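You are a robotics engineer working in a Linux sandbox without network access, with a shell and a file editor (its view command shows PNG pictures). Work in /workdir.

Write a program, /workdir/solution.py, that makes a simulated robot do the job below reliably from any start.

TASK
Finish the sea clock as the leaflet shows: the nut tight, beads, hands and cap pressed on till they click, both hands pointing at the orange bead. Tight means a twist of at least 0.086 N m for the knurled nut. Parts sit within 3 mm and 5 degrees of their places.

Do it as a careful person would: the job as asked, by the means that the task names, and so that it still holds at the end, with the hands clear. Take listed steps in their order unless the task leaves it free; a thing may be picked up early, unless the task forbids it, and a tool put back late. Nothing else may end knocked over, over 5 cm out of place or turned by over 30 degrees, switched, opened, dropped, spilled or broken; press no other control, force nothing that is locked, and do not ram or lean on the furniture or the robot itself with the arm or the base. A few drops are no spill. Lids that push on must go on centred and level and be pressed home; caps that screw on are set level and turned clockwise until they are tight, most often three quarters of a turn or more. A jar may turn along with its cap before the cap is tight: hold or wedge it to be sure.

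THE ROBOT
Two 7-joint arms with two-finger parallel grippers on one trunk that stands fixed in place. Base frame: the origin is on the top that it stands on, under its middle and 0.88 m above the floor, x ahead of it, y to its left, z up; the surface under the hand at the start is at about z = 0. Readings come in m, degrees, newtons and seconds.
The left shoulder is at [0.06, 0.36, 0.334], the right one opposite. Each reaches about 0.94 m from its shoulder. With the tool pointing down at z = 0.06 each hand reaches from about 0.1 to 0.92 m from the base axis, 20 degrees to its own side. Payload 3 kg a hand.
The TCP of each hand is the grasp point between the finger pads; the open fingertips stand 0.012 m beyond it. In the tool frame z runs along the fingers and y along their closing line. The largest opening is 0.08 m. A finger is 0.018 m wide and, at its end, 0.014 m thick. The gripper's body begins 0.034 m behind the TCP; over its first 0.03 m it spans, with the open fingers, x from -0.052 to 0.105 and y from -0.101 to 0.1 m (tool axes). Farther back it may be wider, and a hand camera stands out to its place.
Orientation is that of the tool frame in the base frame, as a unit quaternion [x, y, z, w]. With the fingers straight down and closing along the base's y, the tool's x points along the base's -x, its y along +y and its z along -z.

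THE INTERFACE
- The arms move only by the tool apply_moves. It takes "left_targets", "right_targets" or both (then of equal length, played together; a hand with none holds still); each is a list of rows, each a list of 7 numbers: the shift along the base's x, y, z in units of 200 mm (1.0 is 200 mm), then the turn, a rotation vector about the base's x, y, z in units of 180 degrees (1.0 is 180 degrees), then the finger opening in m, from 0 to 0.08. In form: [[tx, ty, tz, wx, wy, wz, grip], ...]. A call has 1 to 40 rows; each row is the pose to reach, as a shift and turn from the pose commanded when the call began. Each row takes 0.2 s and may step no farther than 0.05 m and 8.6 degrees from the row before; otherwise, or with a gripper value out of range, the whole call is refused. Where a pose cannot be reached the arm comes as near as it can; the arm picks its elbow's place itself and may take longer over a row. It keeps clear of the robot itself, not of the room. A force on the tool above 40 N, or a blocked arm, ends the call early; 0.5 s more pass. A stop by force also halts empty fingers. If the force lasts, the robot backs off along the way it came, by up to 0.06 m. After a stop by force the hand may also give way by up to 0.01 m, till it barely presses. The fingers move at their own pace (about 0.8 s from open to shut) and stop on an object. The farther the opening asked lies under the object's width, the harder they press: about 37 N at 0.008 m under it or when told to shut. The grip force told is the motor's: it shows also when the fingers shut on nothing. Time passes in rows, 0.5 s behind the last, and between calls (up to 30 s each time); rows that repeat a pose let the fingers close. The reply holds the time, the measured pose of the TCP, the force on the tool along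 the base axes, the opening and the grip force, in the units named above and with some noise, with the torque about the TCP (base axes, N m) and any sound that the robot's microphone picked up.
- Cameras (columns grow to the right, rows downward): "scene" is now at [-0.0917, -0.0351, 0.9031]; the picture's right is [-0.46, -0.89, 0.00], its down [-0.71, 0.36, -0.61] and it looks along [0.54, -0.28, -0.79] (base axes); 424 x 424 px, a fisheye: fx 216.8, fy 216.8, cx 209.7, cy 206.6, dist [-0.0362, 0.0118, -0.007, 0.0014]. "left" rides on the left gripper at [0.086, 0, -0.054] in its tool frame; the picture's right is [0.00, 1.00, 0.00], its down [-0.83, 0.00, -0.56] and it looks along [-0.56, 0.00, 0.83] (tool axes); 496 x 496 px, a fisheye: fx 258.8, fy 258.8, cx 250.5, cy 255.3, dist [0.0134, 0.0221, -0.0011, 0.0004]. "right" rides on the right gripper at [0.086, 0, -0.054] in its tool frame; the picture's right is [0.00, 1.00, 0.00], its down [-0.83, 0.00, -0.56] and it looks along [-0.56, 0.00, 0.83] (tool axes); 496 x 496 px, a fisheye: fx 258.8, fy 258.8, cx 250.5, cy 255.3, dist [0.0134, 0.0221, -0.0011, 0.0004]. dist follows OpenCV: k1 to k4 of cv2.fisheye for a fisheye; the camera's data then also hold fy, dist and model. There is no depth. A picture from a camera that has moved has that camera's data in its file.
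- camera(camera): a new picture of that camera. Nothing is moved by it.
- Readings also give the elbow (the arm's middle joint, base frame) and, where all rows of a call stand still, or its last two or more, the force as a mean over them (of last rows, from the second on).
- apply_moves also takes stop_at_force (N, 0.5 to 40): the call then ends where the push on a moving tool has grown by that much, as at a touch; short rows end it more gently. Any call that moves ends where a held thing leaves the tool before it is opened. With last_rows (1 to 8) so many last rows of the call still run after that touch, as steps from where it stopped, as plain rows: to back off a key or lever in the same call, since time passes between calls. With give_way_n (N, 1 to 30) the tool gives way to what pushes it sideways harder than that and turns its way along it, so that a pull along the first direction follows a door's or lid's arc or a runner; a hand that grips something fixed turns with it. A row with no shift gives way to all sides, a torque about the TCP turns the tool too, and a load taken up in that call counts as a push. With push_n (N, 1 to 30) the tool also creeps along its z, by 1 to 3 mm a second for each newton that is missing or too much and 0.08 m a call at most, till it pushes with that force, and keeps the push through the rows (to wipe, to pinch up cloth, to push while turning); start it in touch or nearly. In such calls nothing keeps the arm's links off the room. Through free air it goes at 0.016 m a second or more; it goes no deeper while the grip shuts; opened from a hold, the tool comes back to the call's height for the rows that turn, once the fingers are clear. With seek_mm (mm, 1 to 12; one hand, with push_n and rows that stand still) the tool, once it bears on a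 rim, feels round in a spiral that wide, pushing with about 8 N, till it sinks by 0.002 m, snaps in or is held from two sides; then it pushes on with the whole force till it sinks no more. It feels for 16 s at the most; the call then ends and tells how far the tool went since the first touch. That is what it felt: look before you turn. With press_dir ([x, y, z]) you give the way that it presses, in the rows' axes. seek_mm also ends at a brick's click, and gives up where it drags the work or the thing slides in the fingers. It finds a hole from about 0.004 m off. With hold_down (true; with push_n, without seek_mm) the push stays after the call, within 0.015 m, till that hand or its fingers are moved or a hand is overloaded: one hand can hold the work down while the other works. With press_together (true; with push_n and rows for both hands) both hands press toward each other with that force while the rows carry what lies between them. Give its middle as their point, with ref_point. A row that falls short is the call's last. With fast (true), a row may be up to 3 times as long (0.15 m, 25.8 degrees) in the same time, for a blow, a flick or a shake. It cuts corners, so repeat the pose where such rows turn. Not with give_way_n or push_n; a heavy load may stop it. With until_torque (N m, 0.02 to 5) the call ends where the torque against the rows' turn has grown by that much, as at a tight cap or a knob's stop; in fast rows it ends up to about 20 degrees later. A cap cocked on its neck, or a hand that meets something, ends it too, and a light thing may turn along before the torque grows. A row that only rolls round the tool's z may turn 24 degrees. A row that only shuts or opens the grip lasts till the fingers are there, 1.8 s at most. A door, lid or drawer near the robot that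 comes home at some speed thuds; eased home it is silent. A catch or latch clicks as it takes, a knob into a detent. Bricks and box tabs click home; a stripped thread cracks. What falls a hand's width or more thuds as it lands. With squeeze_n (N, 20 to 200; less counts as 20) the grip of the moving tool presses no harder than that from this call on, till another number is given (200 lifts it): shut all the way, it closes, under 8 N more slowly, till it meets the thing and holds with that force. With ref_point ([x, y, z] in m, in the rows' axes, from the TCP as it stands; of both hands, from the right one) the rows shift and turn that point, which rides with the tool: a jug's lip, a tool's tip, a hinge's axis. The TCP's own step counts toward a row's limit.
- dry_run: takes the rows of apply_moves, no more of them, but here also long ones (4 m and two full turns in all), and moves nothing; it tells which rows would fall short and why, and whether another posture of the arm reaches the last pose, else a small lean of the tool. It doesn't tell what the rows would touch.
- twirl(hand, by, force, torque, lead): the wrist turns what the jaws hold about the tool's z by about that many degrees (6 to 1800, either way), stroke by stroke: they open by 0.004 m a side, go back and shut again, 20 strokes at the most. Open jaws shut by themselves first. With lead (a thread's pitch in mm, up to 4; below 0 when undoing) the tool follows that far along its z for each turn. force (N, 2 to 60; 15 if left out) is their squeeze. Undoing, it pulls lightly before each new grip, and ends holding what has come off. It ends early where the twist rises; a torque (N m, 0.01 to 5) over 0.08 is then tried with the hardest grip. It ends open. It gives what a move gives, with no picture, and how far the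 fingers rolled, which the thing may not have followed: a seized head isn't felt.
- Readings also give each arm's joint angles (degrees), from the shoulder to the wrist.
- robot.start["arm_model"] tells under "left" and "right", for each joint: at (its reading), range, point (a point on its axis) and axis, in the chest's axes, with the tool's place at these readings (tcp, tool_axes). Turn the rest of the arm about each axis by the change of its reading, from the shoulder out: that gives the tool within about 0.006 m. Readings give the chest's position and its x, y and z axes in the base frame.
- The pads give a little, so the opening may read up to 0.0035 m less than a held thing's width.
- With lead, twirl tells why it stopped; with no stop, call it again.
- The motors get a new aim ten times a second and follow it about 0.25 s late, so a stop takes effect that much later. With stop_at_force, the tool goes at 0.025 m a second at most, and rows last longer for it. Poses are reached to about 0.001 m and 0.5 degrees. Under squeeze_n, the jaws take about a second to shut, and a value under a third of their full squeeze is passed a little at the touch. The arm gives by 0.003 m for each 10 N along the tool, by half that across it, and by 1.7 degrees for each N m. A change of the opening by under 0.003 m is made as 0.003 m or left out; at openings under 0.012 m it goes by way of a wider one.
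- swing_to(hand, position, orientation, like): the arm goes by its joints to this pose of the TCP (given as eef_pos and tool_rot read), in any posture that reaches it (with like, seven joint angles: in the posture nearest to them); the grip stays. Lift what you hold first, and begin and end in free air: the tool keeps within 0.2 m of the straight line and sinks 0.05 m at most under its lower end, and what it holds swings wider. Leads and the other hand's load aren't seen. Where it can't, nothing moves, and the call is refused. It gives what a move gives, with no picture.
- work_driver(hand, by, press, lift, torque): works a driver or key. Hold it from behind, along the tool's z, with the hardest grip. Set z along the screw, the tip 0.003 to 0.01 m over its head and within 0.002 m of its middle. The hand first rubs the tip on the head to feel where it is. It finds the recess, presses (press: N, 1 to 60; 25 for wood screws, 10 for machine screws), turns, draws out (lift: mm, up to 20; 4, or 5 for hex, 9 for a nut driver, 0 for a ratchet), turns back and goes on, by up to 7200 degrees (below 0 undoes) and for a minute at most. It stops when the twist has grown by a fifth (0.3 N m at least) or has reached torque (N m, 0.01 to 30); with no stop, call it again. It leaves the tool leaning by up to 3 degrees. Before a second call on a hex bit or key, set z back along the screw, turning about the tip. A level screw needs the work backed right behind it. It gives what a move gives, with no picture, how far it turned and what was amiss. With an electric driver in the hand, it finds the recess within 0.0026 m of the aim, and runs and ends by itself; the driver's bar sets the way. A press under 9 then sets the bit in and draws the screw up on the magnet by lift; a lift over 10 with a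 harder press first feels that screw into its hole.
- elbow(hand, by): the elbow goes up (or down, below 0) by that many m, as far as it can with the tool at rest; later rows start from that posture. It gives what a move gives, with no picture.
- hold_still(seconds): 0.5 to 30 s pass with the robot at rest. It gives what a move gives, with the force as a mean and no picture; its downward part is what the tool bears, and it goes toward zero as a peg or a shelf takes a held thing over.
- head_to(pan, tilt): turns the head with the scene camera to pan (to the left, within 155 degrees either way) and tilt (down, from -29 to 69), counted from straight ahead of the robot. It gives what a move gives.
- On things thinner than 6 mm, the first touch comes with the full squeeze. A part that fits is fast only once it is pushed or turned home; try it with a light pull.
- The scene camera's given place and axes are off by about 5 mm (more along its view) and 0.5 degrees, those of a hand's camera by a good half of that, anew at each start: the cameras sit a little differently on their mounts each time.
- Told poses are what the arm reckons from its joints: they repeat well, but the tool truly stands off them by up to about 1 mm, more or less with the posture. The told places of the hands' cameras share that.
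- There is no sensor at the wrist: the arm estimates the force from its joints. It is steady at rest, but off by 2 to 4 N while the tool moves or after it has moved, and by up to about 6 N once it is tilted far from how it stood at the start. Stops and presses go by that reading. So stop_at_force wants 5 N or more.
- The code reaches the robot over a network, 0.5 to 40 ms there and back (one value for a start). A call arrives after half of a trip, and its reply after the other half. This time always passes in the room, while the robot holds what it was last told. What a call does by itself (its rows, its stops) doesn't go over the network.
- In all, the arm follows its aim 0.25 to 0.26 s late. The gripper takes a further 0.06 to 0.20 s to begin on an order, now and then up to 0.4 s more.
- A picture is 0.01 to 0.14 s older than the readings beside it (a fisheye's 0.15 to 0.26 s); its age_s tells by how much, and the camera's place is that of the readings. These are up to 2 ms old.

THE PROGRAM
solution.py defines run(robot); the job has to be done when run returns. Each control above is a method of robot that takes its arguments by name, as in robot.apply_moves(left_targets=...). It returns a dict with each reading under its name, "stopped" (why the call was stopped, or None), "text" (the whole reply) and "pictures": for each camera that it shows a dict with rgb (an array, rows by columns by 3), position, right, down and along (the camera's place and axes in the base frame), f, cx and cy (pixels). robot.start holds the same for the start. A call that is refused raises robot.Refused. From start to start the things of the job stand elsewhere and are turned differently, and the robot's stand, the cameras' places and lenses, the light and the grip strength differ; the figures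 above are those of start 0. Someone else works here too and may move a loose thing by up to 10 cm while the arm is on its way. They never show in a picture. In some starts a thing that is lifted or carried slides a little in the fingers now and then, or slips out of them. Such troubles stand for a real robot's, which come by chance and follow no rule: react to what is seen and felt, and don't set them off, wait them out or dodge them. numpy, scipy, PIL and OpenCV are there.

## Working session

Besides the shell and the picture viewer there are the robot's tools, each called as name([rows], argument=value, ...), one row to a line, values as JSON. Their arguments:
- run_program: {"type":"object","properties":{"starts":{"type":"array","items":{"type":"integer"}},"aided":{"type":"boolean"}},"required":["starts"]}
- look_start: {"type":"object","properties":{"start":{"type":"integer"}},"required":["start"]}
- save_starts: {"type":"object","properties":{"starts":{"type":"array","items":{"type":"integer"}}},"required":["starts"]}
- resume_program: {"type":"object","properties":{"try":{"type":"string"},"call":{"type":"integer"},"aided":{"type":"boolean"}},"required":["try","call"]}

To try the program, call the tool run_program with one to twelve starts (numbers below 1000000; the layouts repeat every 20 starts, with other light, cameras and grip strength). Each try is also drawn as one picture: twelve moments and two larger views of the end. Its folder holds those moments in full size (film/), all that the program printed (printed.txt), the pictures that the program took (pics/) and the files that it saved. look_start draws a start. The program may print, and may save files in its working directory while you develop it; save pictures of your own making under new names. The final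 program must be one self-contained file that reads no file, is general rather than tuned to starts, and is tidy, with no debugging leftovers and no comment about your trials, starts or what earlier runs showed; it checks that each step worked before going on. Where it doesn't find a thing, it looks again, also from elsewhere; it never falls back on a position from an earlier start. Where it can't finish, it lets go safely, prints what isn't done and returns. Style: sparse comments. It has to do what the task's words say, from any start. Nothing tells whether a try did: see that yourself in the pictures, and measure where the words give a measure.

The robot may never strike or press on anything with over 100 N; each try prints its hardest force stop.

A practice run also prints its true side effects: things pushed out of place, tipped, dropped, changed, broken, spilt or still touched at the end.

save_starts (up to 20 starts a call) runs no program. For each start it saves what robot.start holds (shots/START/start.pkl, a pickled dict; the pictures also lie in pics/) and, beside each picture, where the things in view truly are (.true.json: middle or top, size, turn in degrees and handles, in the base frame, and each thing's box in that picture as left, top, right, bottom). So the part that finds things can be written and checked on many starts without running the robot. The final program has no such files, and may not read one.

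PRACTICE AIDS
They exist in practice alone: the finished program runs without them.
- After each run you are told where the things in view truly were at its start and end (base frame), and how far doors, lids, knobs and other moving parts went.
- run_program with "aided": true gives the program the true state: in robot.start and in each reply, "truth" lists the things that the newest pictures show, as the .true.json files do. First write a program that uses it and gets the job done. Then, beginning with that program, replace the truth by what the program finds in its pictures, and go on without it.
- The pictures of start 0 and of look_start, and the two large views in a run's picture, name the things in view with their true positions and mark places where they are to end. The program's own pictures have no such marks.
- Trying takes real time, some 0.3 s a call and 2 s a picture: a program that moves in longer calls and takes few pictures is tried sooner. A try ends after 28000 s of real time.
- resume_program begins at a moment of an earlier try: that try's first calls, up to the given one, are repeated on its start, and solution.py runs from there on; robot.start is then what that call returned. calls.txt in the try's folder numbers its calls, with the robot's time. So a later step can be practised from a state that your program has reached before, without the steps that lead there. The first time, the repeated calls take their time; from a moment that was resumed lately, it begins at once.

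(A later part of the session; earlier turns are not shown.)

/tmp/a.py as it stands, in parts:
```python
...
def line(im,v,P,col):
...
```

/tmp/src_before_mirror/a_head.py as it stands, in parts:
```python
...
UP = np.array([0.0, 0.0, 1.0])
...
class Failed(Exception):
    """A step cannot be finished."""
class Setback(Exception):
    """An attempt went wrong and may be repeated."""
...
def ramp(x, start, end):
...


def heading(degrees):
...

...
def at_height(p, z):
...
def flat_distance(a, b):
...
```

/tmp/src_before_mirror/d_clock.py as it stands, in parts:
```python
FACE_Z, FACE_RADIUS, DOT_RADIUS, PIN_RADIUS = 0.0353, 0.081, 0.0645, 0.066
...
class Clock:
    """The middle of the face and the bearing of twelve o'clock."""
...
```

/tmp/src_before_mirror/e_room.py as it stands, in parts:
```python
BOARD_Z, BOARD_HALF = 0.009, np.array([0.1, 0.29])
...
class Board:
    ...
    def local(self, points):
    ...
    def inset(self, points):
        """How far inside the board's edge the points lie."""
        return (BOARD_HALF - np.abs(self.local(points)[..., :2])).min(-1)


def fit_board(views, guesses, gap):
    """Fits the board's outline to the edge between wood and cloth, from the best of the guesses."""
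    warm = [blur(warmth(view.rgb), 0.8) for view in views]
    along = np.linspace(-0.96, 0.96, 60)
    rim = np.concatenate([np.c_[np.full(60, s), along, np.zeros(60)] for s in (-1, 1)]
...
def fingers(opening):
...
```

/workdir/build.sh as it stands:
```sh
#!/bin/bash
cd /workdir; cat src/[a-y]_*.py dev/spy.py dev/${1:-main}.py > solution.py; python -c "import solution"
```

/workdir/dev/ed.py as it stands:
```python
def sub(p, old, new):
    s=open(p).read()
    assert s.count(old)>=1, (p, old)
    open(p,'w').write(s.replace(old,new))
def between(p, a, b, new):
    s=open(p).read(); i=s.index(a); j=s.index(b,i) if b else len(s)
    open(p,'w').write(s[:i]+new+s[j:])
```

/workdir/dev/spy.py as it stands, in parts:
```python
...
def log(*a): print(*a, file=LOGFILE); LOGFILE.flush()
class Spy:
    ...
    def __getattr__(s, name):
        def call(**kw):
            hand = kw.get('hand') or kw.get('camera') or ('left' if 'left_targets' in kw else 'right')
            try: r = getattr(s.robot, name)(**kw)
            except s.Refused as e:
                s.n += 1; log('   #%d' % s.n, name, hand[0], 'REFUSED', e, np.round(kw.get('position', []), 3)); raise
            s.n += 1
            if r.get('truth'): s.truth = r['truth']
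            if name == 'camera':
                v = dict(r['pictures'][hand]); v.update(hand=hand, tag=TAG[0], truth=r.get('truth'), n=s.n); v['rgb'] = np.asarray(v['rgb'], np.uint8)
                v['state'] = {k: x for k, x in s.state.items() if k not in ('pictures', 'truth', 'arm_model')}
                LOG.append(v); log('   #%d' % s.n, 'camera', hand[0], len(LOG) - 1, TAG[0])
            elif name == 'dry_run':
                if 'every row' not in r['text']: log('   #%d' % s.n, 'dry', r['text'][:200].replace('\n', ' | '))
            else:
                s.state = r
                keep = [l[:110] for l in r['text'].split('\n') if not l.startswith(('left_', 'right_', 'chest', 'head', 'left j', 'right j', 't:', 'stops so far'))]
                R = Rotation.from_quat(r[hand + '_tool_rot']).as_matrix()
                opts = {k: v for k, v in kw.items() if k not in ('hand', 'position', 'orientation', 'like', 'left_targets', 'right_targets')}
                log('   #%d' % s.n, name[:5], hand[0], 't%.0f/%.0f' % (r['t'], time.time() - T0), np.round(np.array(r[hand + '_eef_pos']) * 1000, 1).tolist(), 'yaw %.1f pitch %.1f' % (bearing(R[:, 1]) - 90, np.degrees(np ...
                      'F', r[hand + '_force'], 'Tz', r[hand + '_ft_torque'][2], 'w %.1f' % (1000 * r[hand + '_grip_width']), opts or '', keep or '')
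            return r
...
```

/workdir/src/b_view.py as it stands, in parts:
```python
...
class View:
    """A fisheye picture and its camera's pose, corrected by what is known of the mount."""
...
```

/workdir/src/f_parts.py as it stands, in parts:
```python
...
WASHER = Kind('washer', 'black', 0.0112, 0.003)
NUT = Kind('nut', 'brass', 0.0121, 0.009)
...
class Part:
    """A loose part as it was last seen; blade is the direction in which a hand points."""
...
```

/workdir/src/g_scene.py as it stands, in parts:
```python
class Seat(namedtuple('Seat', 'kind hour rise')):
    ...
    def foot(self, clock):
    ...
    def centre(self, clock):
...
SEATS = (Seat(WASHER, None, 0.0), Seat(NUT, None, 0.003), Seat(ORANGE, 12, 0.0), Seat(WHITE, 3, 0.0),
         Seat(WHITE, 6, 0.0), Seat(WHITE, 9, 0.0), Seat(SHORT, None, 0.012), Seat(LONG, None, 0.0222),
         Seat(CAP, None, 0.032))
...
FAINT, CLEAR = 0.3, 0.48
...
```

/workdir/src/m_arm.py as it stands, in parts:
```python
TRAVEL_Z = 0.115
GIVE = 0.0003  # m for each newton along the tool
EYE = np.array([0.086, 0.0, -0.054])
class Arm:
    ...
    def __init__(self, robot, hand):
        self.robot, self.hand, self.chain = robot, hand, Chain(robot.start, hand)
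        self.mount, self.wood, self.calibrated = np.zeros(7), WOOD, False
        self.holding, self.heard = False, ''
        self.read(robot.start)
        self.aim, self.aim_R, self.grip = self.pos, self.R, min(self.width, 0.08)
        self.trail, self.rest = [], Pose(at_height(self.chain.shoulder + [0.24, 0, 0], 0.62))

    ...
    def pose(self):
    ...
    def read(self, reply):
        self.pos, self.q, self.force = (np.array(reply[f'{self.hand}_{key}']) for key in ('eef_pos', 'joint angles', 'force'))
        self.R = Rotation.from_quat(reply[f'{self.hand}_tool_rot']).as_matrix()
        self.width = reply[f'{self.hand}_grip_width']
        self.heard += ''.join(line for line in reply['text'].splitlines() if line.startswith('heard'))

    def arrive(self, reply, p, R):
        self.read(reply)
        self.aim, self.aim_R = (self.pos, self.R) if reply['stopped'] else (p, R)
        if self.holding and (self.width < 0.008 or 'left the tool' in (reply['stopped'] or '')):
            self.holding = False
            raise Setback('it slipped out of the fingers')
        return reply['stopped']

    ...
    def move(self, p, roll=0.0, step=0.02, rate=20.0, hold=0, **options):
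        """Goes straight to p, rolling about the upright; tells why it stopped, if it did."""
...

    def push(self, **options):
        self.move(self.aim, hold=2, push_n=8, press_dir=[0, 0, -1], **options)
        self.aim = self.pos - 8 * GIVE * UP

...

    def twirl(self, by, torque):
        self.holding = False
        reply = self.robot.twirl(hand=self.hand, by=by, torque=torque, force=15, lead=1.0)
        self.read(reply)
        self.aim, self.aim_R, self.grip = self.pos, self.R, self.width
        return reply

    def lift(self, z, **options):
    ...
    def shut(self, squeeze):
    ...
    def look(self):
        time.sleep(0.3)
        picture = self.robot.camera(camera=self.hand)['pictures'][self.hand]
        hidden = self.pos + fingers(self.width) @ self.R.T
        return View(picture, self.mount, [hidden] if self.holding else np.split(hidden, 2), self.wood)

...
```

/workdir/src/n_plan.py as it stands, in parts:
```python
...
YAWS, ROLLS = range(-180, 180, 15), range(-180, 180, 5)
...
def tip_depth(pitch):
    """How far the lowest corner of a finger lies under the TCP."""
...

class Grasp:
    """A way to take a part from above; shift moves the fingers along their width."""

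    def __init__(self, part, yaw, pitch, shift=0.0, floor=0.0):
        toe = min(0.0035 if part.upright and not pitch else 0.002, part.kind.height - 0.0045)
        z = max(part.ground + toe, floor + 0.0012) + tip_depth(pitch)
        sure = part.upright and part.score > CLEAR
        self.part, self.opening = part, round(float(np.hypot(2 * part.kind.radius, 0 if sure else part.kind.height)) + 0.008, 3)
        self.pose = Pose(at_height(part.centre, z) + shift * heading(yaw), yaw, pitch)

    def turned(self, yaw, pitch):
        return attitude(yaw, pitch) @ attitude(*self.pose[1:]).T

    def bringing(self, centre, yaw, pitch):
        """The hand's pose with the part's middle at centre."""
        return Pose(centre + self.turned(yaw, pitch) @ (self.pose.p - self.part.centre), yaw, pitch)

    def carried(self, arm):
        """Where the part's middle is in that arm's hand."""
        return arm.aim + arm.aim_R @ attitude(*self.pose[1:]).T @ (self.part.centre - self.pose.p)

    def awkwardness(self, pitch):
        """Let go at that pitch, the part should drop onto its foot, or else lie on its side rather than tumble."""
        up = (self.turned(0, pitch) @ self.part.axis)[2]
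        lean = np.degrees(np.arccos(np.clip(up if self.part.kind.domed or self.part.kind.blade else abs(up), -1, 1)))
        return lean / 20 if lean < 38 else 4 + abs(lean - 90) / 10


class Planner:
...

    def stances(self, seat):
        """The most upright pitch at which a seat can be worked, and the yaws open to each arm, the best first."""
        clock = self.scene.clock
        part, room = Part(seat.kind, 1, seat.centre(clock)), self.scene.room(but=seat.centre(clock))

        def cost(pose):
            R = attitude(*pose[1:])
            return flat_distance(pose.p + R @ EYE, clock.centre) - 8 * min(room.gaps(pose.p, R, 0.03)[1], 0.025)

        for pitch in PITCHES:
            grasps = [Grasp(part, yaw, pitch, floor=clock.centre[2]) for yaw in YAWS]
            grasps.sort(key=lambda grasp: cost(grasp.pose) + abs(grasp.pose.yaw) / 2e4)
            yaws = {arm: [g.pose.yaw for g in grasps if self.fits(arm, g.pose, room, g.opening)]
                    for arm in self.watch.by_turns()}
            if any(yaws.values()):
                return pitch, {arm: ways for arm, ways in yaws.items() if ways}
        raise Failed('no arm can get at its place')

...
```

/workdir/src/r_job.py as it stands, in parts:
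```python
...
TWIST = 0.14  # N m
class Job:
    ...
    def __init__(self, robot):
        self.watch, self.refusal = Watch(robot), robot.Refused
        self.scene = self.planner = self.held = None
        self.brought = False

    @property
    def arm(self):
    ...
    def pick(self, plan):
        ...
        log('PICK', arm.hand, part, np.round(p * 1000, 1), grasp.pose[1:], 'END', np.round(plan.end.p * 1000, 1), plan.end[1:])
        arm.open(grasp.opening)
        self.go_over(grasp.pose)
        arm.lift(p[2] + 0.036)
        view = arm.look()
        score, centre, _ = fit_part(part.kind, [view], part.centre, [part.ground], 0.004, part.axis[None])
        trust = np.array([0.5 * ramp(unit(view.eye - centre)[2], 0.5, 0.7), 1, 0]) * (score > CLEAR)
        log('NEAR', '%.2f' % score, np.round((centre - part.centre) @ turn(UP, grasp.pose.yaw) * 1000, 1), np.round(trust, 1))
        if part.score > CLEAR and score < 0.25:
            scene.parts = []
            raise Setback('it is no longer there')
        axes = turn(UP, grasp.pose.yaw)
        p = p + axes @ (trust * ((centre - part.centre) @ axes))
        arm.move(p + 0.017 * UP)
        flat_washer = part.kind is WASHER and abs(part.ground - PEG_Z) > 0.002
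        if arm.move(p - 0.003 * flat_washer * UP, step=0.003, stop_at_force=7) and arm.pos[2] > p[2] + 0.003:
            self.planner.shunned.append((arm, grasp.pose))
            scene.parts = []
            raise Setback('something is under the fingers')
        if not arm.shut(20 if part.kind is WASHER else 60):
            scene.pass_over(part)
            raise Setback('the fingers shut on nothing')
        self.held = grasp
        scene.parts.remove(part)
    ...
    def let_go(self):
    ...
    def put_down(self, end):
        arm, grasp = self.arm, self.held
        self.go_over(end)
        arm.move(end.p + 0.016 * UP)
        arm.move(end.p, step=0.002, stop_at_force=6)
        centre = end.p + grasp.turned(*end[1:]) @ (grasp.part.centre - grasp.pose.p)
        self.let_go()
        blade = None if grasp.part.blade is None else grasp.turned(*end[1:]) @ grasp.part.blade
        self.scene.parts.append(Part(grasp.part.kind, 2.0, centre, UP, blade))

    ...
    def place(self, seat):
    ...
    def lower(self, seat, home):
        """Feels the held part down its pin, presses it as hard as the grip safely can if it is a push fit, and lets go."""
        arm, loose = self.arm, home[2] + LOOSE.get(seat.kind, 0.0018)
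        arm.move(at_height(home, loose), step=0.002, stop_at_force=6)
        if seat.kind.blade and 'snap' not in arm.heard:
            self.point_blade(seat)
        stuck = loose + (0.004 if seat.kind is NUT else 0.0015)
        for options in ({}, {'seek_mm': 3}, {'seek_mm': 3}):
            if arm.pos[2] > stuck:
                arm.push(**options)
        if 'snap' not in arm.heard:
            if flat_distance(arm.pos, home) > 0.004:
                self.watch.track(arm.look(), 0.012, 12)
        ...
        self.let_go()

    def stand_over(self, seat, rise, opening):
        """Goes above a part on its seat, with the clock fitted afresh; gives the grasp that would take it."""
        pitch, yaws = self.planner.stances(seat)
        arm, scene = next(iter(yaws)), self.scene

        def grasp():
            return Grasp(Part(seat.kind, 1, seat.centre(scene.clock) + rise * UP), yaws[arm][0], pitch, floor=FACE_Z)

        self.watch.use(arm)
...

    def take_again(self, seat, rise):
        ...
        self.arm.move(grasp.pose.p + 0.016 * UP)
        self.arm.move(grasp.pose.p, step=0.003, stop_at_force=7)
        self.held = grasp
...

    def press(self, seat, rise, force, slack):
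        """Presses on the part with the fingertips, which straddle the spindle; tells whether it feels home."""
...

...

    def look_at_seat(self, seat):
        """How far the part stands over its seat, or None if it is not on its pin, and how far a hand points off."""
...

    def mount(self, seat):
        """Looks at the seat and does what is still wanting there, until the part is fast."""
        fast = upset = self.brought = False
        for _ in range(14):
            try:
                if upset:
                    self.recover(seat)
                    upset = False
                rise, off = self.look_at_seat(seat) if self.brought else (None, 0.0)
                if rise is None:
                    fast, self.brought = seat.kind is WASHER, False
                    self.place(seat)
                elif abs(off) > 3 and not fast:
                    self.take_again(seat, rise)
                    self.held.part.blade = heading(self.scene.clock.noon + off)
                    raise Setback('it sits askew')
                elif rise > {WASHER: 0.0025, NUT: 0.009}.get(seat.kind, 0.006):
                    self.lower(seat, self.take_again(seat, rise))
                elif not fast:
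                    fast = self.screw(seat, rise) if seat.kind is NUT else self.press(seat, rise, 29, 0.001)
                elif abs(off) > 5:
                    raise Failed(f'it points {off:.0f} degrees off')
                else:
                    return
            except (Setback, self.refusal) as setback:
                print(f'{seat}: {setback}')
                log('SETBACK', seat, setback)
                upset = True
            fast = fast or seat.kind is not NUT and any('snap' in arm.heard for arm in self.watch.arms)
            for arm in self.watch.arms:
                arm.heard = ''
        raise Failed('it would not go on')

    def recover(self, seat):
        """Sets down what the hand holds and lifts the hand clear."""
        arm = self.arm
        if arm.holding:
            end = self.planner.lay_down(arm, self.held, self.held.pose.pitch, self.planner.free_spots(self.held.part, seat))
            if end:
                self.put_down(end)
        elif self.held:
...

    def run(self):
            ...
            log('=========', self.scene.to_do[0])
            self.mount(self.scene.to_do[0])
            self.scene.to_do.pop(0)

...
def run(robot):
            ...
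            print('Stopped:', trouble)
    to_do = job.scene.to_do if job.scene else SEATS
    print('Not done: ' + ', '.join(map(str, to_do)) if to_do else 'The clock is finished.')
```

```bash
cd /workdir && cp -r src dev/src_v1 && python - <<'E'
import sys; sys.path.insert(0,'dev')
from ed import *
A='src/m_arm.py'; P='src/n_plan.py'; J='src/r_job.py'; R='src/e_room.py'
sub(A,"GIVE = 0.0003  # m for each newton along the tool","GIVE = 0.0003  # m for each newton along the tool; half of that across it")
sub(A,"""        self.aim, self.aim_R, self.grip = self.pos, self.R, min(self.width, 0.08)
""","""        self.aim, self.aim_R, self.grip, self.unloaded = self.pos, self.R, min(self.width, 0.08), self.force
""")
sub(A,"""        self.aim, self.aim_R = (self.pos, self.R) if reply['stopped'] else (p, R)
""","""        self.aim, self.aim_R = (self.pos, self.R) if reply['stopped'] else (p, R)
        if any(word in (reply['stopped'] or '') for word in ('limit', 'blocked')):
            print(f'The {self.hand} arm was stopped near {self.pos.round(3)}: {reply["stopped"]}')
""")
between(A,"    def push(self","    def twirl(",'''    def touch(self, p, force=6, step=0.002):
        """Goes slowly from free air to p; tells whether it met something on the way."""
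        self.unloaded = self.force
        return self.move(p, step=step, stop_at_force=force)

    def push(self, **options):
        self.move(self.aim, hold=2, push_n=8, press_dir=[0, 0, -1], **options)
        self.aim = self.pos - 8 * GIVE * UP

    def press(self, force, lowest):
        """Presses down until it clicks or bears the force, yielding sideways; gives the height there, or None at lowest."""
        for _ in range(26):
            firm = self.clicked or self.force[2] > force
            if firm or self.pos[2] < lowest:
                break
            sideways = at_height(self.force - self.unloaded, 0)
            self.move(self.aim - 0.001 * UP + GIVE / 2 * sideways * ramp(np.linalg.norm(sideways), 1, 2))
        reached = self.pos[2]
        self.move(self.pos + (0.0005 + max(self.force[2], 0) / 15000) * UP)
        return reached if firm else None

''')
sub(A,"self.holding, self.heard = False, ''","self.holding = self.clicked = False")
sub(A,"self.heard += ''.join(line for line in reply['text'].splitlines() if line.startswith('heard'))",
      "self.clicked |= any(line.startswith('heard') and 'snap' in line for line in reply['text'].splitlines())")
sub(A,"""        picture = self.robot.camera(camera=self.hand)['pictures'][self.hand]
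        hidden = self.pos + fingers(self.width) @ self.R.T
        return View(picture,""","""        reply = self.robot.camera(camera=self.hand)
        self.read(reply)
        hidden = self.pos + fingers(self.width) @ self.R.T
        return View(reply['pictures'][self.hand],""")

sub(P,'''class Grasp:
''','''def tip_shift(pitch):
    """The shift of a grasp that brings that corner over the part's middle."""
    return 0.012 * np.sin(np.radians(pitch)) - 0.009 * np.cos(np.radians(pitch)) * np.sign(pitch)


class Grasp:
''')
sub(P,"def stances(self, seat):","def stances(self, seat, tips=False):")
sub(P,"[Grasp(part, yaw, pitch, floor=clock.centre[2]) for yaw in YAWS]","[Grasp(part, yaw, pitch, tips * tip_shift(pitch), FACE_Z) for yaw in YAWS]")

sub(R,'''        return (BOARD_HALF - np.abs(self.local(points)[..., :2])).min(-1)
''','''        return (BOARD_HALF - np.abs(self.local(points)[..., :2])).min(-1)

    def way_in(self, points, spare):
        """The least shift after which none of the points lies farther than spare beyond the board's edge."""
        flat, half = self.local(points)[:, :2], BOARD_HALF + spare
        return self.axes[:, :2] @ (np.maximum(-half - flat.min(0), 0) - np.maximum(flat.max(0) - half, 0))
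''')

sub(J,"""        self.brought = False

    @property""","""        self.brought, self.missed, self.unheard = False, [], []

    @property""")
sub(J,"""        if part.score > CLEAR and score < 0.25:
            scene.parts = []
""","""        # Glare can hide a part from close by: one that is found again where it was missed is there.
        if part.score > CLEAR and score < 0.25 and all(flat_distance(part.centre, place) > 0.005 for place in self.missed):
            self.missed.append(part.centre)
            scene.parts = []
""")
sub(J,"if arm.move(p - 0.003 * flat_washer * UP, step=0.003, stop_at_force=7) and","if arm.touch(p - 0.003 * flat_washer * UP, 7, 0.003) and")
sub(J,"arm.move(end.p, step=0.002, stop_at_force=6)","arm.touch(end.p)")
sub(J,"arm.move(at_height(home, loose), step=0.002, stop_at_force=6)","arm.touch(at_height(home, loose))")
sub(J,"'snap' not in arm.heard","not arm.clicked")
sub(J,"self.arm.move(grasp.pose.p, step=0.003, stop_at_force=7)","self.arm.touch(grasp.pose.p, 7, 0.003)")
sub(J,"def stand_over(self, seat, rise, opening):","def stand_over(self, seat, rise, opening, tips=False):")
sub(J,"""        pitch, yaws = self.planner.stances(seat)
        arm, scene = next(iter(yaws)), self.scene

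        def grasp():
            return Grasp(Part(seat.kind, 1, seat.centre(scene.clock) + rise * UP), yaws[arm][0], pitch, floor=FACE_Z)
""","""        pitch, yaws = self.planner.stances(seat, tips)
        arm, scene = next(iter(yaws)), self.scene

        def grasp():
            part = Part(seat.kind, 1, seat.centre(scene.clock) + rise * UP)
            return Grasp(part, yaws[arm][0], pitch, tips * tip_shift(pitch), FACE_Z)
""")
between(J,"    def press(self, seat","    def look_at_seat",'''    def press(self, seat, rise, force):
        """Presses on the part with the fingertips, which straddle the spindle; tells whether it feels home."""
        grasp = self.stand_over(seat, rise, 0.012 if seat.kind is NUT else 0.008 if seat.kind.blade else 0.0, tips=True)
        top = seat.centre(self.scene.clock)[2] + seat.kind.height / 2 + tip_depth(grasp.pose.pitch)
        self.arm.move(at_height(grasp.pose.p, top + max(rise, 0.002) + 0.008), step=0.012)
        self.arm.touch(at_height(grasp.pose.p, top - 0.002))
        felt = self.arm.press(force, top - 0.005)
        log('FELT', felt and round(1000 * (felt - top), 1))
        self.arm.lift(top + 0.003, step=0.001)
        self.arm.lift(TRAVEL_Z, step=0.008)
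        return felt is not None and felt < top + 0.002

    def steady_clock(self):
        """Draws the clock by its nut until its pins are over the board, so that it does not tip when they are pressed on."""
        arm, scene = self.arm, self.scene
        clock = Clock(at_height(arm.pos, FACE_Z), scene.clock.noon)
        shift = scene.board.way_in(np.array([seat.foot(clock) for seat in SEATS]), 0.006)
        far = np.linalg.norm(shift)
        log('STEADY', np.round(shift * 1000, 1))
        if far > 0.003 and arm.shut(60):
            arm.touch(arm.aim + shift * min(1, 0.035 / far), 15, 0.003)
        scene.clock = Clock(at_height(arm.pos, FACE_Z), clock.noon)

    def screw(self, seat, rise):
        """Runs the nut down its thread and tightens it; tells whether it took the twist and sits on the washer."""
        self.take_again(seat, rise)
        for _ in range(5):
            if self.arm.twirl(900, torque=0.06)['stopped']:
                break
        self.steady_clock()
        tight = 'torque' in (self.arm.twirl(24, torque=TWIST)['stopped'] or '')
        self.let_go()
        return tight and self.press(seat, 0.006, 8)

''')
between(J,"    def mount(self, seat)","    def recover(",'''    def mount(self, seat):
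        """Looks at the seat and does what is still wanting there; tells whether the part is known to be fast."""
        fast = upset = self.brought = False
        presses = 0
        for _ in range(20):
            try:
                if upset:
                    self.recover(seat)
                    upset = False
                rise, off = self.look_at_seat(seat) if self.brought else (None, 0.0)
                if rise is None:
                    fast, self.brought, presses = seat.kind is WASHER, False, 0
                    self.place(seat)
                elif abs(off) > 3 and not fast:
                    self.take_again(seat, rise)
                    self.held.part.blade = heading(self.scene.clock.noon + off)
                    raise Setback('it sits askew')
                elif rise > {WASHER: 0.0025, NUT: 0.009}.get(seat.kind, 0.006):
                    self.lower(seat, self.take_again(seat, rise))
                elif abs(off) > 5:
                    raise Failed(f'it points {off:.0f} degrees off')
                elif fast or presses == 5:
                    return fast
                elif seat.kind is NUT:
                    fast = self.screw(seat, rise)
                else:
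                    presses += 1
                    if presses % 2:
                        self.press(seat, rise, 29)
                    else:
                        self.lower(seat, self.take_again(seat, rise))
            except (Setback, self.refusal) as setback:
                print(f'{seat}: {setback}')
                log('SETBACK', seat, setback)
                upset = True
            for arm in self.watch.arms:
                fast, arm.clicked = fast or arm.clicked and seat.kind is not NUT, False
        raise Failed('it would not go on')

''')
sub(J,"""            self.mount(self.scene.to_do[0])
""","""            if not self.mount(self.scene.to_do[0]):
                print(f'{self.scene.to_do[0]}: it is on its pin, but no click was heard')
                self.unheard.append(self.scene.to_do[0])
""")
sub(J,"to_do = job.scene.to_do if job.scene else SEATS","to_do = job.unheard + job.scene.to_do if job.scene else SEATS")
sub('dev/spy.py',"'t:', 'stops so far'))]","'t:'))]")
E
grep -n "heard" src/*.py; ./build.sh && echo built
```

```text
src/m_arm.py:27:        self.clicked |= any(line.startswith('heard') and 'snap' in line for line in reply['text'].splitlines())
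src/r_job.py:13:        self.brought, self.missed, self.unheard = False, [], []
src/r_job.py:292:                print(f'{self.scene.to_do[0]}: it is on its pin, but no click was heard')
src/r_job.py:293:                self.unheard.append(self.scene.to_do[0])
src/r_job.py:310:    to_do = job.unheard + job.scene.to_do if job.scene else SEATS
built
```

run_program(starts=[139,130,126], aided=true)

```text
start 139: the program ran to its end; ended at 9 s after 7 calls; force stops 0; side effects: none; picture: runs/054_start139/film.png
truly, at the start (base frame, m): clock face middle [0.181, 0.001, 0.041], turned -12.0 degrees; washer middle [0.324, 0.137, 0.019], turned -90.0 degrees; knurled nut middle [0.242, 0.132, 0.014], turned -177.0 degrees; short hand middle [0.254, -0.121, 0.014], turned -90.0 degrees; long hand middle [0.297, -0.183, 0.014], turned -90.0 degrees; spindle cap middle [0.232, -0.2, 0.015], turned -96.0 degrees; orange hour bead middle [0.325, 0.257, 0.015], turned -90.0 degrees; white hour bead middle [0.327, 0.219, 0.015], turned -36.0 degrees; white hour bead middle [0.203, 0.285, 0.015], turned 8.0 degrees; white hour bead middle [0.191, 0.232, 0.015], turned 147.0 degrees; resin stirrer head middle [0.396, 0.45, 0.299], slid to 0.0 (shut 0.0, open 0.11); resin stirrer paddle middle [0.348, 0.45, 0.184], turned to 0.0 degrees (shut 0.0, open 360.0); sea clock leaflet middle [0.533, -0.056, 0.133], turned -89.0 degrees; paint shaker plug middle [0.673, 0.15, 0.24], turned -90.0 degrees; ink bottle middle [0.567, -0.252, 0.578], turned -100.0 degrees; paint shaker rubber cup middle [0.453, 0.23, 0.082], slid to -0.0 (shut 0.0, open 0.004)
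truly, at the end (base frame, m): clock face middle [0.181, 0.001, 0.041], turned -12.0 degrees; washer middle [0.324, 0.137, 0.019], turned -90.0 degrees; knurled nut middle [0.242, 0.132, 0.014], turned -177.0 degrees; short hand middle [0.254, -0.121, 0.014], turned -90.0 degrees; long hand middle [0.297, -0.183, 0.014], turned -90.0 degrees; spindle cap middle [0.232, -0.2, 0.015], turned -96.0 degrees; orange hour bead middle [0.325, 0.257, 0.015], turned -90.0 degrees; white hour bead middle [0.327, 0.219, 0.015], turned -36.0 degrees; white hour bead middle [0.203, 0.285, 0.015], turned 8.0 degrees; white hour bead middle [0.191, 0.232, 0.015], turned 147.0 degrees; clock making board middle [0.255, 0.003, 0.011], turned -90.0 degrees; sea clock leaflet middle [0.533, -0.056, 0.133], turned -89.0 degrees; resin stirrer head middle [0.396, 0.45, 0.299], slid to 0.0 (shut 0.0, open 0.11); paint shaker rubber cup middle [0.453, 0.23, 0.082], slid to -0.0 (shut 0.0, open 0.004); paint shaker middle [0.453, 0.23, 0.035], turned -90.0 degrees; paint shaker plug middle [0.673, 0.15, 0.24], turned -90.0 degrees
truly, parts that move: resin stirrer head slides from 0 (shut) to 110 (open) mm: 0 at the start, 0 to 0 on the way, 0 at the end; resin stirrer paddle turns from 0 (shut) to 360 (open) degrees: 0 at the start, 0 to 0 on the way, 0 at the end; paint shaker rubber cup slides from 0 (shut) to 4 (open) mm: -0 at the start, -0 to -0 on the way, -0 at the end; resin stirrer power switch turns from 0 (shut) to 40 (open) degrees: -0 at the start, -0 to -0 on the way, -0 at the end
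Stopped: 'right_eef_pos'
Not done: washer, nut, orange bead at 12 o'clock, white bead at 3 o'clock, white bead at 6 o'clock, white bead at 9 o'clock, short hand, long hand, cap

start 130: the program ran to its end; ended at 9 s after 7 calls; force stops 0; side effects: none; picture: runs/054_start130/film.png
truly, at the start (base frame, m): clock face middle [0.257, 0.307, 0.041], turned 93.0 degrees; washer middle [0.353, 0.425, 0.019], turned -90.0 degrees; knurled nut middle [0.297, 0.425, 0.014], turned -90.0 degrees; short hand middle [0.202, 0.154, 0.014], turned -67.0 degrees; long hand middle [0.291, 0.103, 0.014], turned 151.0 degrees; spindle cap middle [0.222, 0.051, 0.015], turned 11.0 degrees; orange hour bead middle [0.368, 0.559, 0.015], turned 77.0 degrees; white hour bead middle [0.34, 0.508, 0.015], turned 34.0 degrees; white hour bead middle [0.171, 0.57, 0.007], turned 126.0 degrees; white hour bead middle [0.279, 0.512, 0.015], turned 64.0 degrees; paint shaker plug middle [0.673, 0.45, 0.24], turned -90.0 degrees; ultraviolet lamp middle [0.418, -0.12, 0.048], turned -90.0 degrees; paint shaker rubber cup middle [0.453, 0.53, 0.082], slid to -0.0 (shut 0.0, open 0.004); resin stirrer head middle [0.396, 0.75, 0.299], slid to 0.0 (shut 0.0, open 0.11); resin stirrer plug middle [0.673, 0.65, 0.24], turned -90.0 degrees; ultraviolet lamp start button middle [0.368, -0.185, 0.1], slid to -0.0 (shut 0.0, open 0.003)
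truly, at the end (base frame, m): clock face middle [0.257, 0.307, 0.041], turned 93.0 degrees; washer middle [0.353, 0.425, 0.019], turned -90.0 degrees; knurled nut middle [0.297, 0.425, 0.014], turned -90.0 degrees; short hand middle [0.202, 0.154, 0.014], turned -67.0 degrees; long hand middle [0.291, 0.103, 0.014], turned 151.0 degrees; spindle cap middle [0.222, 0.051, 0.015], turned 11.0 degrees; orange hour bead middle [0.368, 0.559, 0.015], turned 77.0 degrees; white hour bead middle [0.34, 0.508, 0.015], turned 34.0 degrees; white hour bead middle [0.171, 0.57, 0.007], turned 126.0 degrees; white hour bead middle [0.279, 0.512, 0.015], turned 64.0 degrees; ultraviolet lamp start button middle [0.368, -0.185, 0.1], slid to -0.0 (shut 0.0, open 0.003); ultraviolet lamp middle [0.418, -0.12, 0.048], turned -90.0 degrees; ultraviolet lamp tray middle [0.375, -0.12, 0.019], slid to 0.0 (shut 0.0, open 0.13); sea clock leaflet middle [0.516, 0.228, 0.133], turned -88.0 degrees; ink bottle middle [0.569, -0.003, 0.578], turned -58.0 degrees; ink bottle middle [0.567, 0.048, 0.578], turned -100.0 degrees
truly, parts that move: paint shaker rubber cup slides from 0 (shut) to 4 (open) mm: -0 at the start, -0 to -0 on the way, -0 at the end; resin stirrer head slides from 0 (shut) to 110 (open) mm: 0 at the start, 0 to 0 on the way, 0 at the end; ultraviolet lamp start button slides from 0 (shut) to 3 (open) mm: -0 at the start, -0 to -0 on the way, -0 at the end; resin stirrer paddle turns from 0 (shut) to 360 (open) degrees: 0 at the start, 0 to 0 on the way, 0 at the end; ultraviolet lamp tray slides from 0 (shut) to 130 (open) mm: 0 at the start, 0 to 0 on the way, 0 at the end
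Stopped: 'right_eef_pos'
Not done: washer, nut, orange bead at 12 o'clock, white bead at 3 o'clock, white bead at 6 o'clock, white bead at 9 o'clock, short hand, long hand, cap

start 126: the program ran to its end; ended at 10 s after 7 calls; force stops 0; side effects: none; picture: runs/054_start126/film.png
truly, at the start (base frame, m): clock face middle [0.217, -0.003, 0.041], turned -72.0 degrees; washer middle [0.353, 0.125, 0.019], turned -90.0 degrees; knurled nut middle [0.277, 0.143, 0.014], turned 123.0 degrees; short hand middle [0.323, -0.145, 0.014], turned -47.0 degrees; long hand middle [0.328, -0.195, 0.014], turned -90.0 degrees; spindle cap middle [0.173, -0.284, 0.006], turned -87.0 degrees; orange hour bead middle [0.353, 0.245, 0.015], turned -90.0 degrees; white hour bead middle [0.373, 0.167, 0.015], turned -109.0 degrees; white hour bead middle [0.227, 0.263, 0.015], turned -77.0 degrees; white hour bead middle [0.228, 0.167, 0.015], turned -33.0 degrees; resin stirrer head middle [0.396, 0.45, 0.299], slid to 0.0 (shut 0.0, open 0.11); resin stirrer paddle middle [0.348, 0.45, 0.184], turned to 0.0 degrees (shut 0.0, open 360.0); resin stirrer plug middle [0.673, 0.35, 0.24], turned -90.0 degrees; paint shaker rubber cup middle [0.453, 0.23, 0.082], slid to -0.0 (shut 0.0, open 0.004); paint shaker middle [0.453, 0.23, 0.035], turned -90.0 degrees; resin stirrer power switch middle [0.399, 0.398, 0.035], turned to -0.0 degrees (shut 0.0, open 40.0)
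truly, at the end (base frame, m): clock face middle [0.217, -0.003, 0.041], turned -72.0 degrees; washer middle [0.353, 0.125, 0.019], turned -90.0 degrees; knurled nut middle [0.277, 0.143, 0.014], turned 123.0 degrees; short hand middle [0.323, -0.145, 0.014], turned -47.0 degrees; long hand middle [0.328, -0.195, 0.014], turned -90.0 degrees; spindle cap middle [0.173, -0.284, 0.006], turned -87.0 degrees; orange hour bead middle [0.353, 0.245, 0.015], turned -90.0 degrees; white hour bead middle [0.373, 0.167, 0.015], turned -109.0 degrees; white hour bead middle [0.227, 0.263, 0.015], turned -77.0 degrees; white hour bead middle [0.228, 0.167, 0.015], turned -33.0 degrees; clock making board middle [0.285, -0.01, 0.011], turned -90.0 degrees; sea clock leaflet middle [0.514, -0.067, 0.133], turned -89.0 degrees; resin stirrer head middle [0.396, 0.45, 0.299], slid to 0.0 (shut 0.0, open 0.11); paint shaker rubber cup middle [0.453, 0.23, 0.082], slid to -0.0 (shut 0.0, open 0.004); paint shaker middle [0.453, 0.23, 0.035], turned -90.0 degrees; paint shaker plug middle [0.673, 0.15, 0.24], turned -90.0 degrees
truly, parts that move: resin stirrer head slides from 0 (shut) to 110 (open) mm: 0 at the start, 0 to 0 on the way, 0 at the end; resin stirrer paddle turns from 0 (shut) to 360 (open) degrees: 0 at the start, 0 to 0 on the way, 0 at the end; paint shaker rubber cup slides from 0 (shut) to 4 (open) mm: -0 at the start, -0 to -0 on the way, -0 at the end; resin stirrer power switch turns from 0 (shut) to 40 (open) degrees: -0 at the start, -0 to -0 on the way, -0 at the end
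Stopped: 'right_eef_pos'
Not done: washer, nut, orange bead at 12 o'clock, white bead at 3 o'clock, white bead at 6 o'clock, white bead at 9 o'clock, short hand, long hand, cap
```

```bash
cd /workdir && python - <<'E'
import sys; sys.path.insert(0,'dev')
from ed import *
A='src/m_arm.py'
sub(A,"""        self.clicked |= any(""","""        self.listen(reply)

    def listen(self, reply):
        self.clicked |= any(""")
sub(A,"""camera(camera=self.hand)
        self.read(reply)""","""camera(camera=self.hand)
        self.listen(reply)""")
sub(A,"for line in reply['text'].splitlines())","for line in reply.get('text', '').splitlines())")
E
./build.sh && echo built
```

```text
built
```

run_program(starts=[139,130,126], aided=true)

```text
start 139: the program ran to its end; ended at 734 s after 410 calls; force stops 0; side effects: none; picture: runs/055_start139/film.png
truly, at the start (base frame, m): clock face middle [0.181, 0.001, 0.041], turned -12.0 degrees; washer middle [0.324, 0.137, 0.019], turned -90.0 degrees; knurled nut middle [0.242, 0.132, 0.014], turned -177.0 degrees; short hand middle [0.254, -0.121, 0.014], turned -90.0 degrees; long hand middle [0.297, -0.183, 0.014], turned -90.0 degrees; spindle cap middle [0.232, -0.2, 0.015], turned -96.0 degrees; orange hour bead middle [0.325, 0.257, 0.015], turned -90.0 degrees; white hour bead middle [0.327, 0.219, 0.015], turned -36.0 degrees; white hour bead middle [0.203, 0.285, 0.015], turned 8.0 degrees; white hour bead middle [0.191, 0.232, 0.015], turned 147.0 degrees; resin stirrer head middle [0.396, 0.45, 0.299], slid to 0.0 (shut 0.0, open 0.11); resin stirrer paddle middle [0.348, 0.45, 0.184], turned to 0.0 degrees (shut 0.0, open 360.0); sea clock leaflet middle [0.533, -0.056, 0.133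], turned -89.0 degrees; paint shaker plug middle [0.673, 0.15, 0.24], turned -90.0 degrees; ink bottle middle [0.567, -0.252, 0.578], turned -100.0 degrees; paint shaker rubber cup middle [0.453, 0.23, 0.082], slid to -0.0 (shut 0.0, open 0.004)
truly, at the end (base frame, m): clock face middle [0.218, 0.001, 0.041], turned -6.0 degrees; washer middle [0.217, 0.001, 0.036], turned -105.0 degrees; knurled nut middle [0.218, 0.001, 0.042], turned -173.0 degrees; short hand middle [0.22, 0.02, 0.052], turned -7.0 degrees; long hand middle [0.221, 0.032, 0.062], turned -7.0 degrees; spindle cap middle [0.218, 0.001, 0.073], turned -80.0 degrees; orange hour bead middle [0.225, 0.067, 0.041], turned -155.0 degrees; white hour bead middle [0.152, 0.008, 0.041], turned -160.0 degrees; white hour bead middle [0.21, -0.065, 0.041], turned 84.0 degrees; white hour bead middle [0.283, -0.006, 0.041], turned 13.0 degrees; ink bottle middle [0.565, -0.397, 0.578], turned -108.0 degrees; ink bottle middle [0.568, -0.35, 0.578], turned -110.0 degrees; ink bottle middle [0.569, -0.304, 0.578], turned -58.0 degrees; ink bottle middle [0.567, -0.445, 0.578], turned -112.0 degrees; ink bottle middle [0.567, -0.252, 0.578], turned -100.0 degrees; ink bottle middle [0.566, -0.493, 0.578], turned -91.0 degrees
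truly, parts that move: resin stirrer head slides from 0 (shut) to 110 (open) mm: 0 at the start, 0 to 0 on the way, 0 at the end; resin stirrer paddle turns from 0 (shut) to 360 (open) degrees: 0 at the start, 0 to 0 on the way, 0 at the end; paint shaker rubber cup slides from 0 (shut) to 4 (open) mm: -0 at the start, -0 to -0 on the way, -0 at the end; resin stirrer power switch turns from 0 (shut) to 40 (open) degrees: -0 at the start, -0 to -0 on the way, -0 at the end; resin bench first stack first drawer slides from 0 (shut) to 380 (open) mm: 0 at the start, 0 to 0 on the way, 0 at the end; ultraviolet lamp tray slides from 0 (shut) to 130 (open) mm: 0 at the start, 0 to 0 on the way, 0 at the end; ultraviolet lamp start button slides from 0 (shut) to 3 (open) mm: -0 at the start, -0 to -0 on the way, -0 at the end
The clock is finished.

start 130: the program ran to its end; ended at 1424 s after 790 calls; force stops 0; side effects: none; picture: runs/055_start130/film.png
truly, at the start (base frame, m): clock face middle [0.257, 0.307, 0.041], turned 93.0 degrees; washer middle [0.353, 0.425, 0.019], turned -90.0 degrees; knurled nut middle [0.297, 0.425, 0.014], turned -90.0 degrees; short hand middle [0.202, 0.154, 0.014], turned -67.0 degrees; long hand middle [0.291, 0.103, 0.014], turned 151.0 degrees; spindle cap middle [0.222, 0.051, 0.015], turned 11.0 degrees; orange hour bead middle [0.368, 0.559, 0.015], turned 77.0 degrees; white hour bead middle [0.34, 0.508, 0.015], turned 34.0 degrees; white hour bead middle [0.171, 0.57, 0.007], turned 126.0 degrees; white hour bead middle [0.279, 0.512, 0.015], turned 64.0 degrees; paint shaker plug middle [0.673, 0.45, 0.24], turned -90.0 degrees; ultraviolet lamp middle [0.418, -0.12, 0.048], turned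 -90.0 degrees; paint shaker rubber cup middle [0.453, 0.53, 0.082], slid to -0.0 (shut 0.0, open 0.004); resin stirrer head middle [0.396, 0.75, 0.299], slid to 0.0 (shut 0.0, open 0.11); resin stirrer plug middle [0.673, 0.65, 0.24], turned -90.0 degrees; ultraviolet lamp start button middle [0.368, -0.185, 0.1], slid to -0.0 (shut 0.0, open 0.003)
truly, at the end (base frame, m): clock face middle [0.256, 0.306, 0.041], turned 96.0 degrees; washer middle [0.256, 0.306, 0.036], turned 180.0 degrees; knurled nut middle [0.256, 0.306, 0.042], turned -110.0 degrees; short hand middle [0.237, 0.304, 0.052], turned 98.0 degrees; long hand middle [0.225, 0.303, 0.062], turned 96.0 degrees; spindle cap middle [0.256, 0.306, 0.073], turned 27.0 degrees; orange hour bead middle [0.191, 0.299, 0.041], turned -84.0 degrees; white hour bead middle [0.249, 0.372, 0.041], turned 165.0 degrees; white hour bead middle [0.264, 0.241, 0.041], turned 43.0 degrees; white hour bead middle [0.322, 0.314, 0.041], turned -117.0 degrees; ink bottle middle [0.567, -0.193, 0.578], turned -91.0 degrees; ink bottle middle [0.567, -0.145, 0.578], turned -112.0 degrees; ink bottle middle [0.565, -0.097, 0.578], turned -108.0 degrees; ink bottle middle [0.568, -0.05, 0.578], turned -110.0 degrees; ink bottle middle [0.567, 0.048, 0.578], turned -100.0 degrees; ink bottle middle [0.569, -0.003, 0.578], turned -58.0 degrees
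truly, parts that move: paint shaker rubber cup slides from 0 (shut) to 4 (open) mm: -0 at the start, -0 to -0 on the way, -0 at the end; resin stirrer head slides from 0 (shut) to 110 (open) mm: 0 at the start, 0 to 0 on the way, 0 at the end; ultraviolet lamp start button slides from 0 (shut) to 3 (open) mm: -0 at the start, -0 to -0 on the way, -0 at the end; resin stirrer paddle turns from 0 (shut) to 360 (open) degrees: 0 at the start, 0 to 0 on the way, 0 at the end; ultraviolet lamp tray slides from 0 (shut) to 130 (open) mm: 0 at the start, 0 to 0 on the way, 0 at the end; resin stirrer power switch turns from 0 (shut) to 40 (open) degrees: -0 at the start, -0 to -0 on the way, -0 at the end; resin bench first stack first drawer slides from 0 (shut) to 380 (open) mm: 0 at the start, 0 to 0 on the way, 0 at the end
nut: the arm does not get there
nut: the arm does not get there
nut: the arm does not get there
nut: the arm does not get there
long hand: it slipped out of the fingers
The clock is finished.

start 126: the program ran to its end; ended at 726 s after 421 calls; force stops 0; side effects: none; picture: runs/055_start126/film.png
truly, at the start (base frame, m): clock face middle [0.217, -0.003, 0.041], turned -72.0 degrees; washer middle [0.353, 0.125, 0.019], turned -90.0 degrees; knurled nut middle [0.277, 0.143, 0.014], turned 123.0 degrees; short hand middle [0.323, -0.145, 0.014], turned -47.0 degrees; long hand middle [0.328, -0.195, 0.014], turned -90.0 degrees; spindle cap middle [0.173, -0.284, 0.006], turned -87.0 degrees; orange hour bead middle [0.353, 0.245, 0.015], turned -90.0 degrees; white hour bead middle [0.373, 0.167, 0.015], turned -109.0 degrees; white hour bead middle [0.227, 0.263, 0.015], turned -77.0 degrees; white hour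 bead middle [0.228, 0.167, 0.015], turned -33.0 degrees; resin stirrer head middle [0.396, 0.45, 0.299], slid to 0.0 (shut 0.0, open 0.11); resin stirrer paddle middle [0.348, 0.45, 0.184], turned to 0.0 degrees (shut 0.0, open 360.0); resin stirrer plug middle [0.673, 0.35, 0.24], turned -90.0 degrees; paint shaker rubber cup middle [0.453, 0.23, 0.082], slid to -0.0 (shut 0.0, open 0.004); paint shaker middle [0.453, 0.23, 0.035], turned -90.0 degrees; resin stirrer power switch middle [0.399, 0.398, 0.035], turned to -0.0 degrees (shut 0.0, open 40.0)
truly, at the end (base frame, m): clock face middle [0.239, -0.005, 0.041], turned -74.0 degrees; knurled nut middle [0.239, -0.005, 0.042], turned 143.0 degrees; short hand middle [0.258, 0.0, 0.052], turned -74.0 degrees; long hand middle [0.269, 0.003, 0.062], turned -73.0 degrees; spindle cap middle [0.239, -0.005, 0.073], turned -173.0 degrees; orange hour bead middle [0.303, 0.013, 0.041], turned -169.0 degrees; white hour bead middle [0.221, 0.058, 0.041], turned -30.0 degrees; white hour bead middle [0.176, -0.024, 0.041], turned -32.0 degrees; white hour bead middle [0.258, -0.069, 0.041], turned -33.0 degrees; ink bottle middle [0.568, -0.35, 0.578], turned -110.0 degrees; ink bottle middle [0.565, -0.397, 0.578], turned -108.0 degrees; ink bottle middle [0.569, -0.304, 0.578], turned -58.0 degrees; ink bottle middle [0.567, -0.445, 0.578], turned -112.0 degrees; ink bottle middle [0.567, -0.252, 0.578], turned -100.0 degrees; resin stirrer head middle [0.396, 0.45, 0.299], slid to 0.0 (shut 0.0, open 0.11); resin stirrer paddle middle [0.348, 0.45, 0.184], turned to 0.0 degrees (shut 0.0, open 360.0)
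truly, parts that move: resin stirrer head slides from 0 (shut) to 110 (open) mm: 0 at the start, 0 to 0 on the way, 0 at the end; resin stirrer paddle turns from 0 (shut) to 360 (open) degrees: 0 at the start, 0 to 0 on the way, 0 at the end; paint shaker rubber cup slides from 0 (shut) to 4 (open) mm: -0 at the start, -0 to -0 on the way, -0 at the end; resin stirrer power switch turns from 0 (shut) to 40 (open) degrees: -0 at the start, -0 to -0 on the way, -0 at the end; resin bench first stack first drawer slides from 0 (shut) to 380 (open) mm: 0 at the start, 0 to 0 on the way, 0 at the end; ultraviolet lamp tray slides from 0 (shut) to 130 (open) mm: 0 at the start, 0 to 0 on the way, 0 at the end; ultraviolet lamp start button slides from 0 (shut) to 3 (open) mm: -0 at the start, -0 to -0 on the way, -0 at the end
The clock is finished.
```

```bash
cd /workdir && for r in runs/055_*; do echo $r snaps $(grep -c "heard: snap" $r/log.txt) $(grep STEADY $r/log.txt); done; python dev/snaps.py '055_*'; grep -n "REFUSED\|dry\|SETBACK\|PICK\|=====" runs/055_start130/log.txt | sed -n 1,45p | cut -c1-220
```

```text
runs/055_start126 snaps 7 STEADY [22.9 -0. 0. ]
runs/055_start130 snaps 7 STEADY [0. 0. 0.] STEADY [0. 0. 0.]
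runs/055_start139 snaps 7 STEADY [31.9 -0. 0. ]
[(('grip', -25), 1), (('grip', 0), 15), (('grip', 15), 4), (('grip', 30), 1)]
10:   #10 swing_to r REFUSED it found no way there; nothing moved [0.255 0.289 0.115]
22:   #23 swing_to r REFUSED it found no way there; nothing moved [0.255 0.309 0.115]
30:========= washer
100:PICK left washer 0.82 [351.8, 425.4, 18.5] T0 [351.8 425.4  30.1] (-15.0, -23) END [284.7 179.8  24.6] (90, -23)
127:PICK right washer 0.97 [286.3, 182.1, 10.5] T0 [286.3 182.1  22.2] (-20.0, 0) END [256.3 307.5  48.5] (135, 0)
138:   #116 swing_to r REFUSED it found no way there; nothing moved [0.256 0.307 0.115]
150:========= nut
160:PICK left nut 0.88 [298.1, 424.3, 13.5] T0 [298.1 424.3  25.9] (35.0, 30) END [344.7 199.8  26.4] (-135, 30)
185:PICK right nut 0.88 [344.7, 200.6, 13.5] T0 [344.7 200.6  24.5] (-20.0, 0) END [257.4 306.9  53.8] (135, 0)
198:   #171 swing_to r REFUSED it found no way there; nothing moved [0.257 0.307 0.115]
224:   #195 swing_to r REFUSED it found no way there; nothing moved [0.305 0.29  0.33 ]
225:   #196 dry right hand would fall short: row 32 (row 32: the arm would meet the other arm; short by 0.009 m and 4.0 degrees; no clear posture reaches the last pose from here; it does with the tool turned by [11.0
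226:SETBACK nut the arm does not get there
233:   #201 swing_to r REFUSED it found no way there; nothing moved [0.305 0.29  0.33 ]
234:   #202 dry right hand would fall short: row 32 (row 32: the arm would meet the other arm; short by 0.01 m and 2.0 degrees; no clear posture reaches the last pose from here; it does with the tool turned by [14.0,
235:SETBACK nut the arm does not get there
240:   #205 swing_to r REFUSED it found no way there; nothing moved [0.305 0.29  0.33 ]
241:   #206 dry right hand would fall short: row 32 (row 32: the arm would meet the other arm; short by 0.01 m and 3.0 degrees; no clear posture reaches the last pose from here; it does with the tool turned by [14.0,
242:SETBACK nut the arm does not get there
248:   #210 swing_to r REFUSED it found no way there; nothing moved [0.305 0.29  0.33 ]
249:   #211 dry right hand would fall short: row 31, 32 (row 31: the arm would meet the other arm; short by 0.004 m and 2.0 degrees; no clear posture reaches the last pose from here; it does with the tool turned by [
250:SETBACK nut the arm does not get there
253:   #214 swing_to r REFUSED it found no way there; nothing moved [0.19  0.246 0.115]
291:========= orange bead at 12 o'clock
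301:PICK left orange bead 0.78 [367.3, 558.6, 15.2] T0 [367.3 558.6  25.6] (0.0, -23) END [284.7 179.8  26.1] (90, -23)
329:PICK right orange bead 0.96 [286.1, 179.7, 15.2] T0 [286.1 179.7  25.6] (55.0, -23) END [192.4 300.8  51.9] (165, -23)
340:   #292 swing_to r REFUSED it found no way there; nothing moved [0.192 0.301 0.115]
355:========= white bead at 3 o'clock
375:PICK left white bead 0.98 [338.9, 508.1, 15.2] T0 [338.9 508.1  24.5] (-25.0, 0) END [344.7 199.8  25. ] (0, 0)
405:PICK right white bead 0.94 [346.0, 200.2, 15.2] T0 [346.  200.2  24.9] (-155.0, 15) END [251.5 372.4  51.2] (-45, 15)
433:========= white bead at 6 o'clock
451:PICK left white bead 0.88 [280.0, 511.9, 15.2] T0 [280.  511.9  24.9] (-135.0, -15) END [344.7 199.8  25.4] (0, -15)
463:   #405 swing_to l REFUSED it found no way there; nothing moved [0.372 0.404 0.115]
484:PICK right white bead 0.94 [345.3, 200.5, 15.2] T0 [345.3 200.5  24.5] (-20.0, 0) END [323.2 314.6  50.8] (30, 0)
510:========= white bead at 9 o'clock
588:PICK left white bead 0.30 [170.6, 570.1, 6.2] T0 [170.6 570.1  16.9] (-5.0, 30) END [284.7 179.8  26.4] (-90, 30)
618:PICK right white bead 0.82 [285.3, 180.4, 16.5] T90 az 119 [285.3 180.4  23. ] (119.99999999999999, 0) END [284.7 179.8  23.5] (-90, 0)
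646:PICK right white bead 0.78 [285.0, 180.9, 16.5] T90 az -90 [285.  180.9  25.6] (-270.0, -23) END [290.6 173.9  24.8] (-45, 45)
676:PICK right white bead 0.81 [287.1, 179.6, 15.2] T0 [287.1 179.6  24.5] (-45.0, 0) END [265.4 242.3  50.8] (-105, 0)
705:========= short hand
718:PICK right short hand 0.83 [185.8, 146.3, 13.5] T0 pt 23.0 [185.8 146.3  24.9] (180.5, 15) END [258.7 307.1  63.2] (np.float64(-16.47325716630391), 15)
730:   #651 swing_to r REFUSED it found no way there; nothing moved [0.259 0.307 0.115]
759:========= long hand
764:PICK right long hand 0.93 [307.1, 130.6, 13.5] T0 pt -119.5 [307.1 130.6  24.9] (-277.0, 15) END [257.9 306.6  73.4] (np.float64(-331.459426788386), 15)
774:SETBACK long hand it slipped out of the fingers
```

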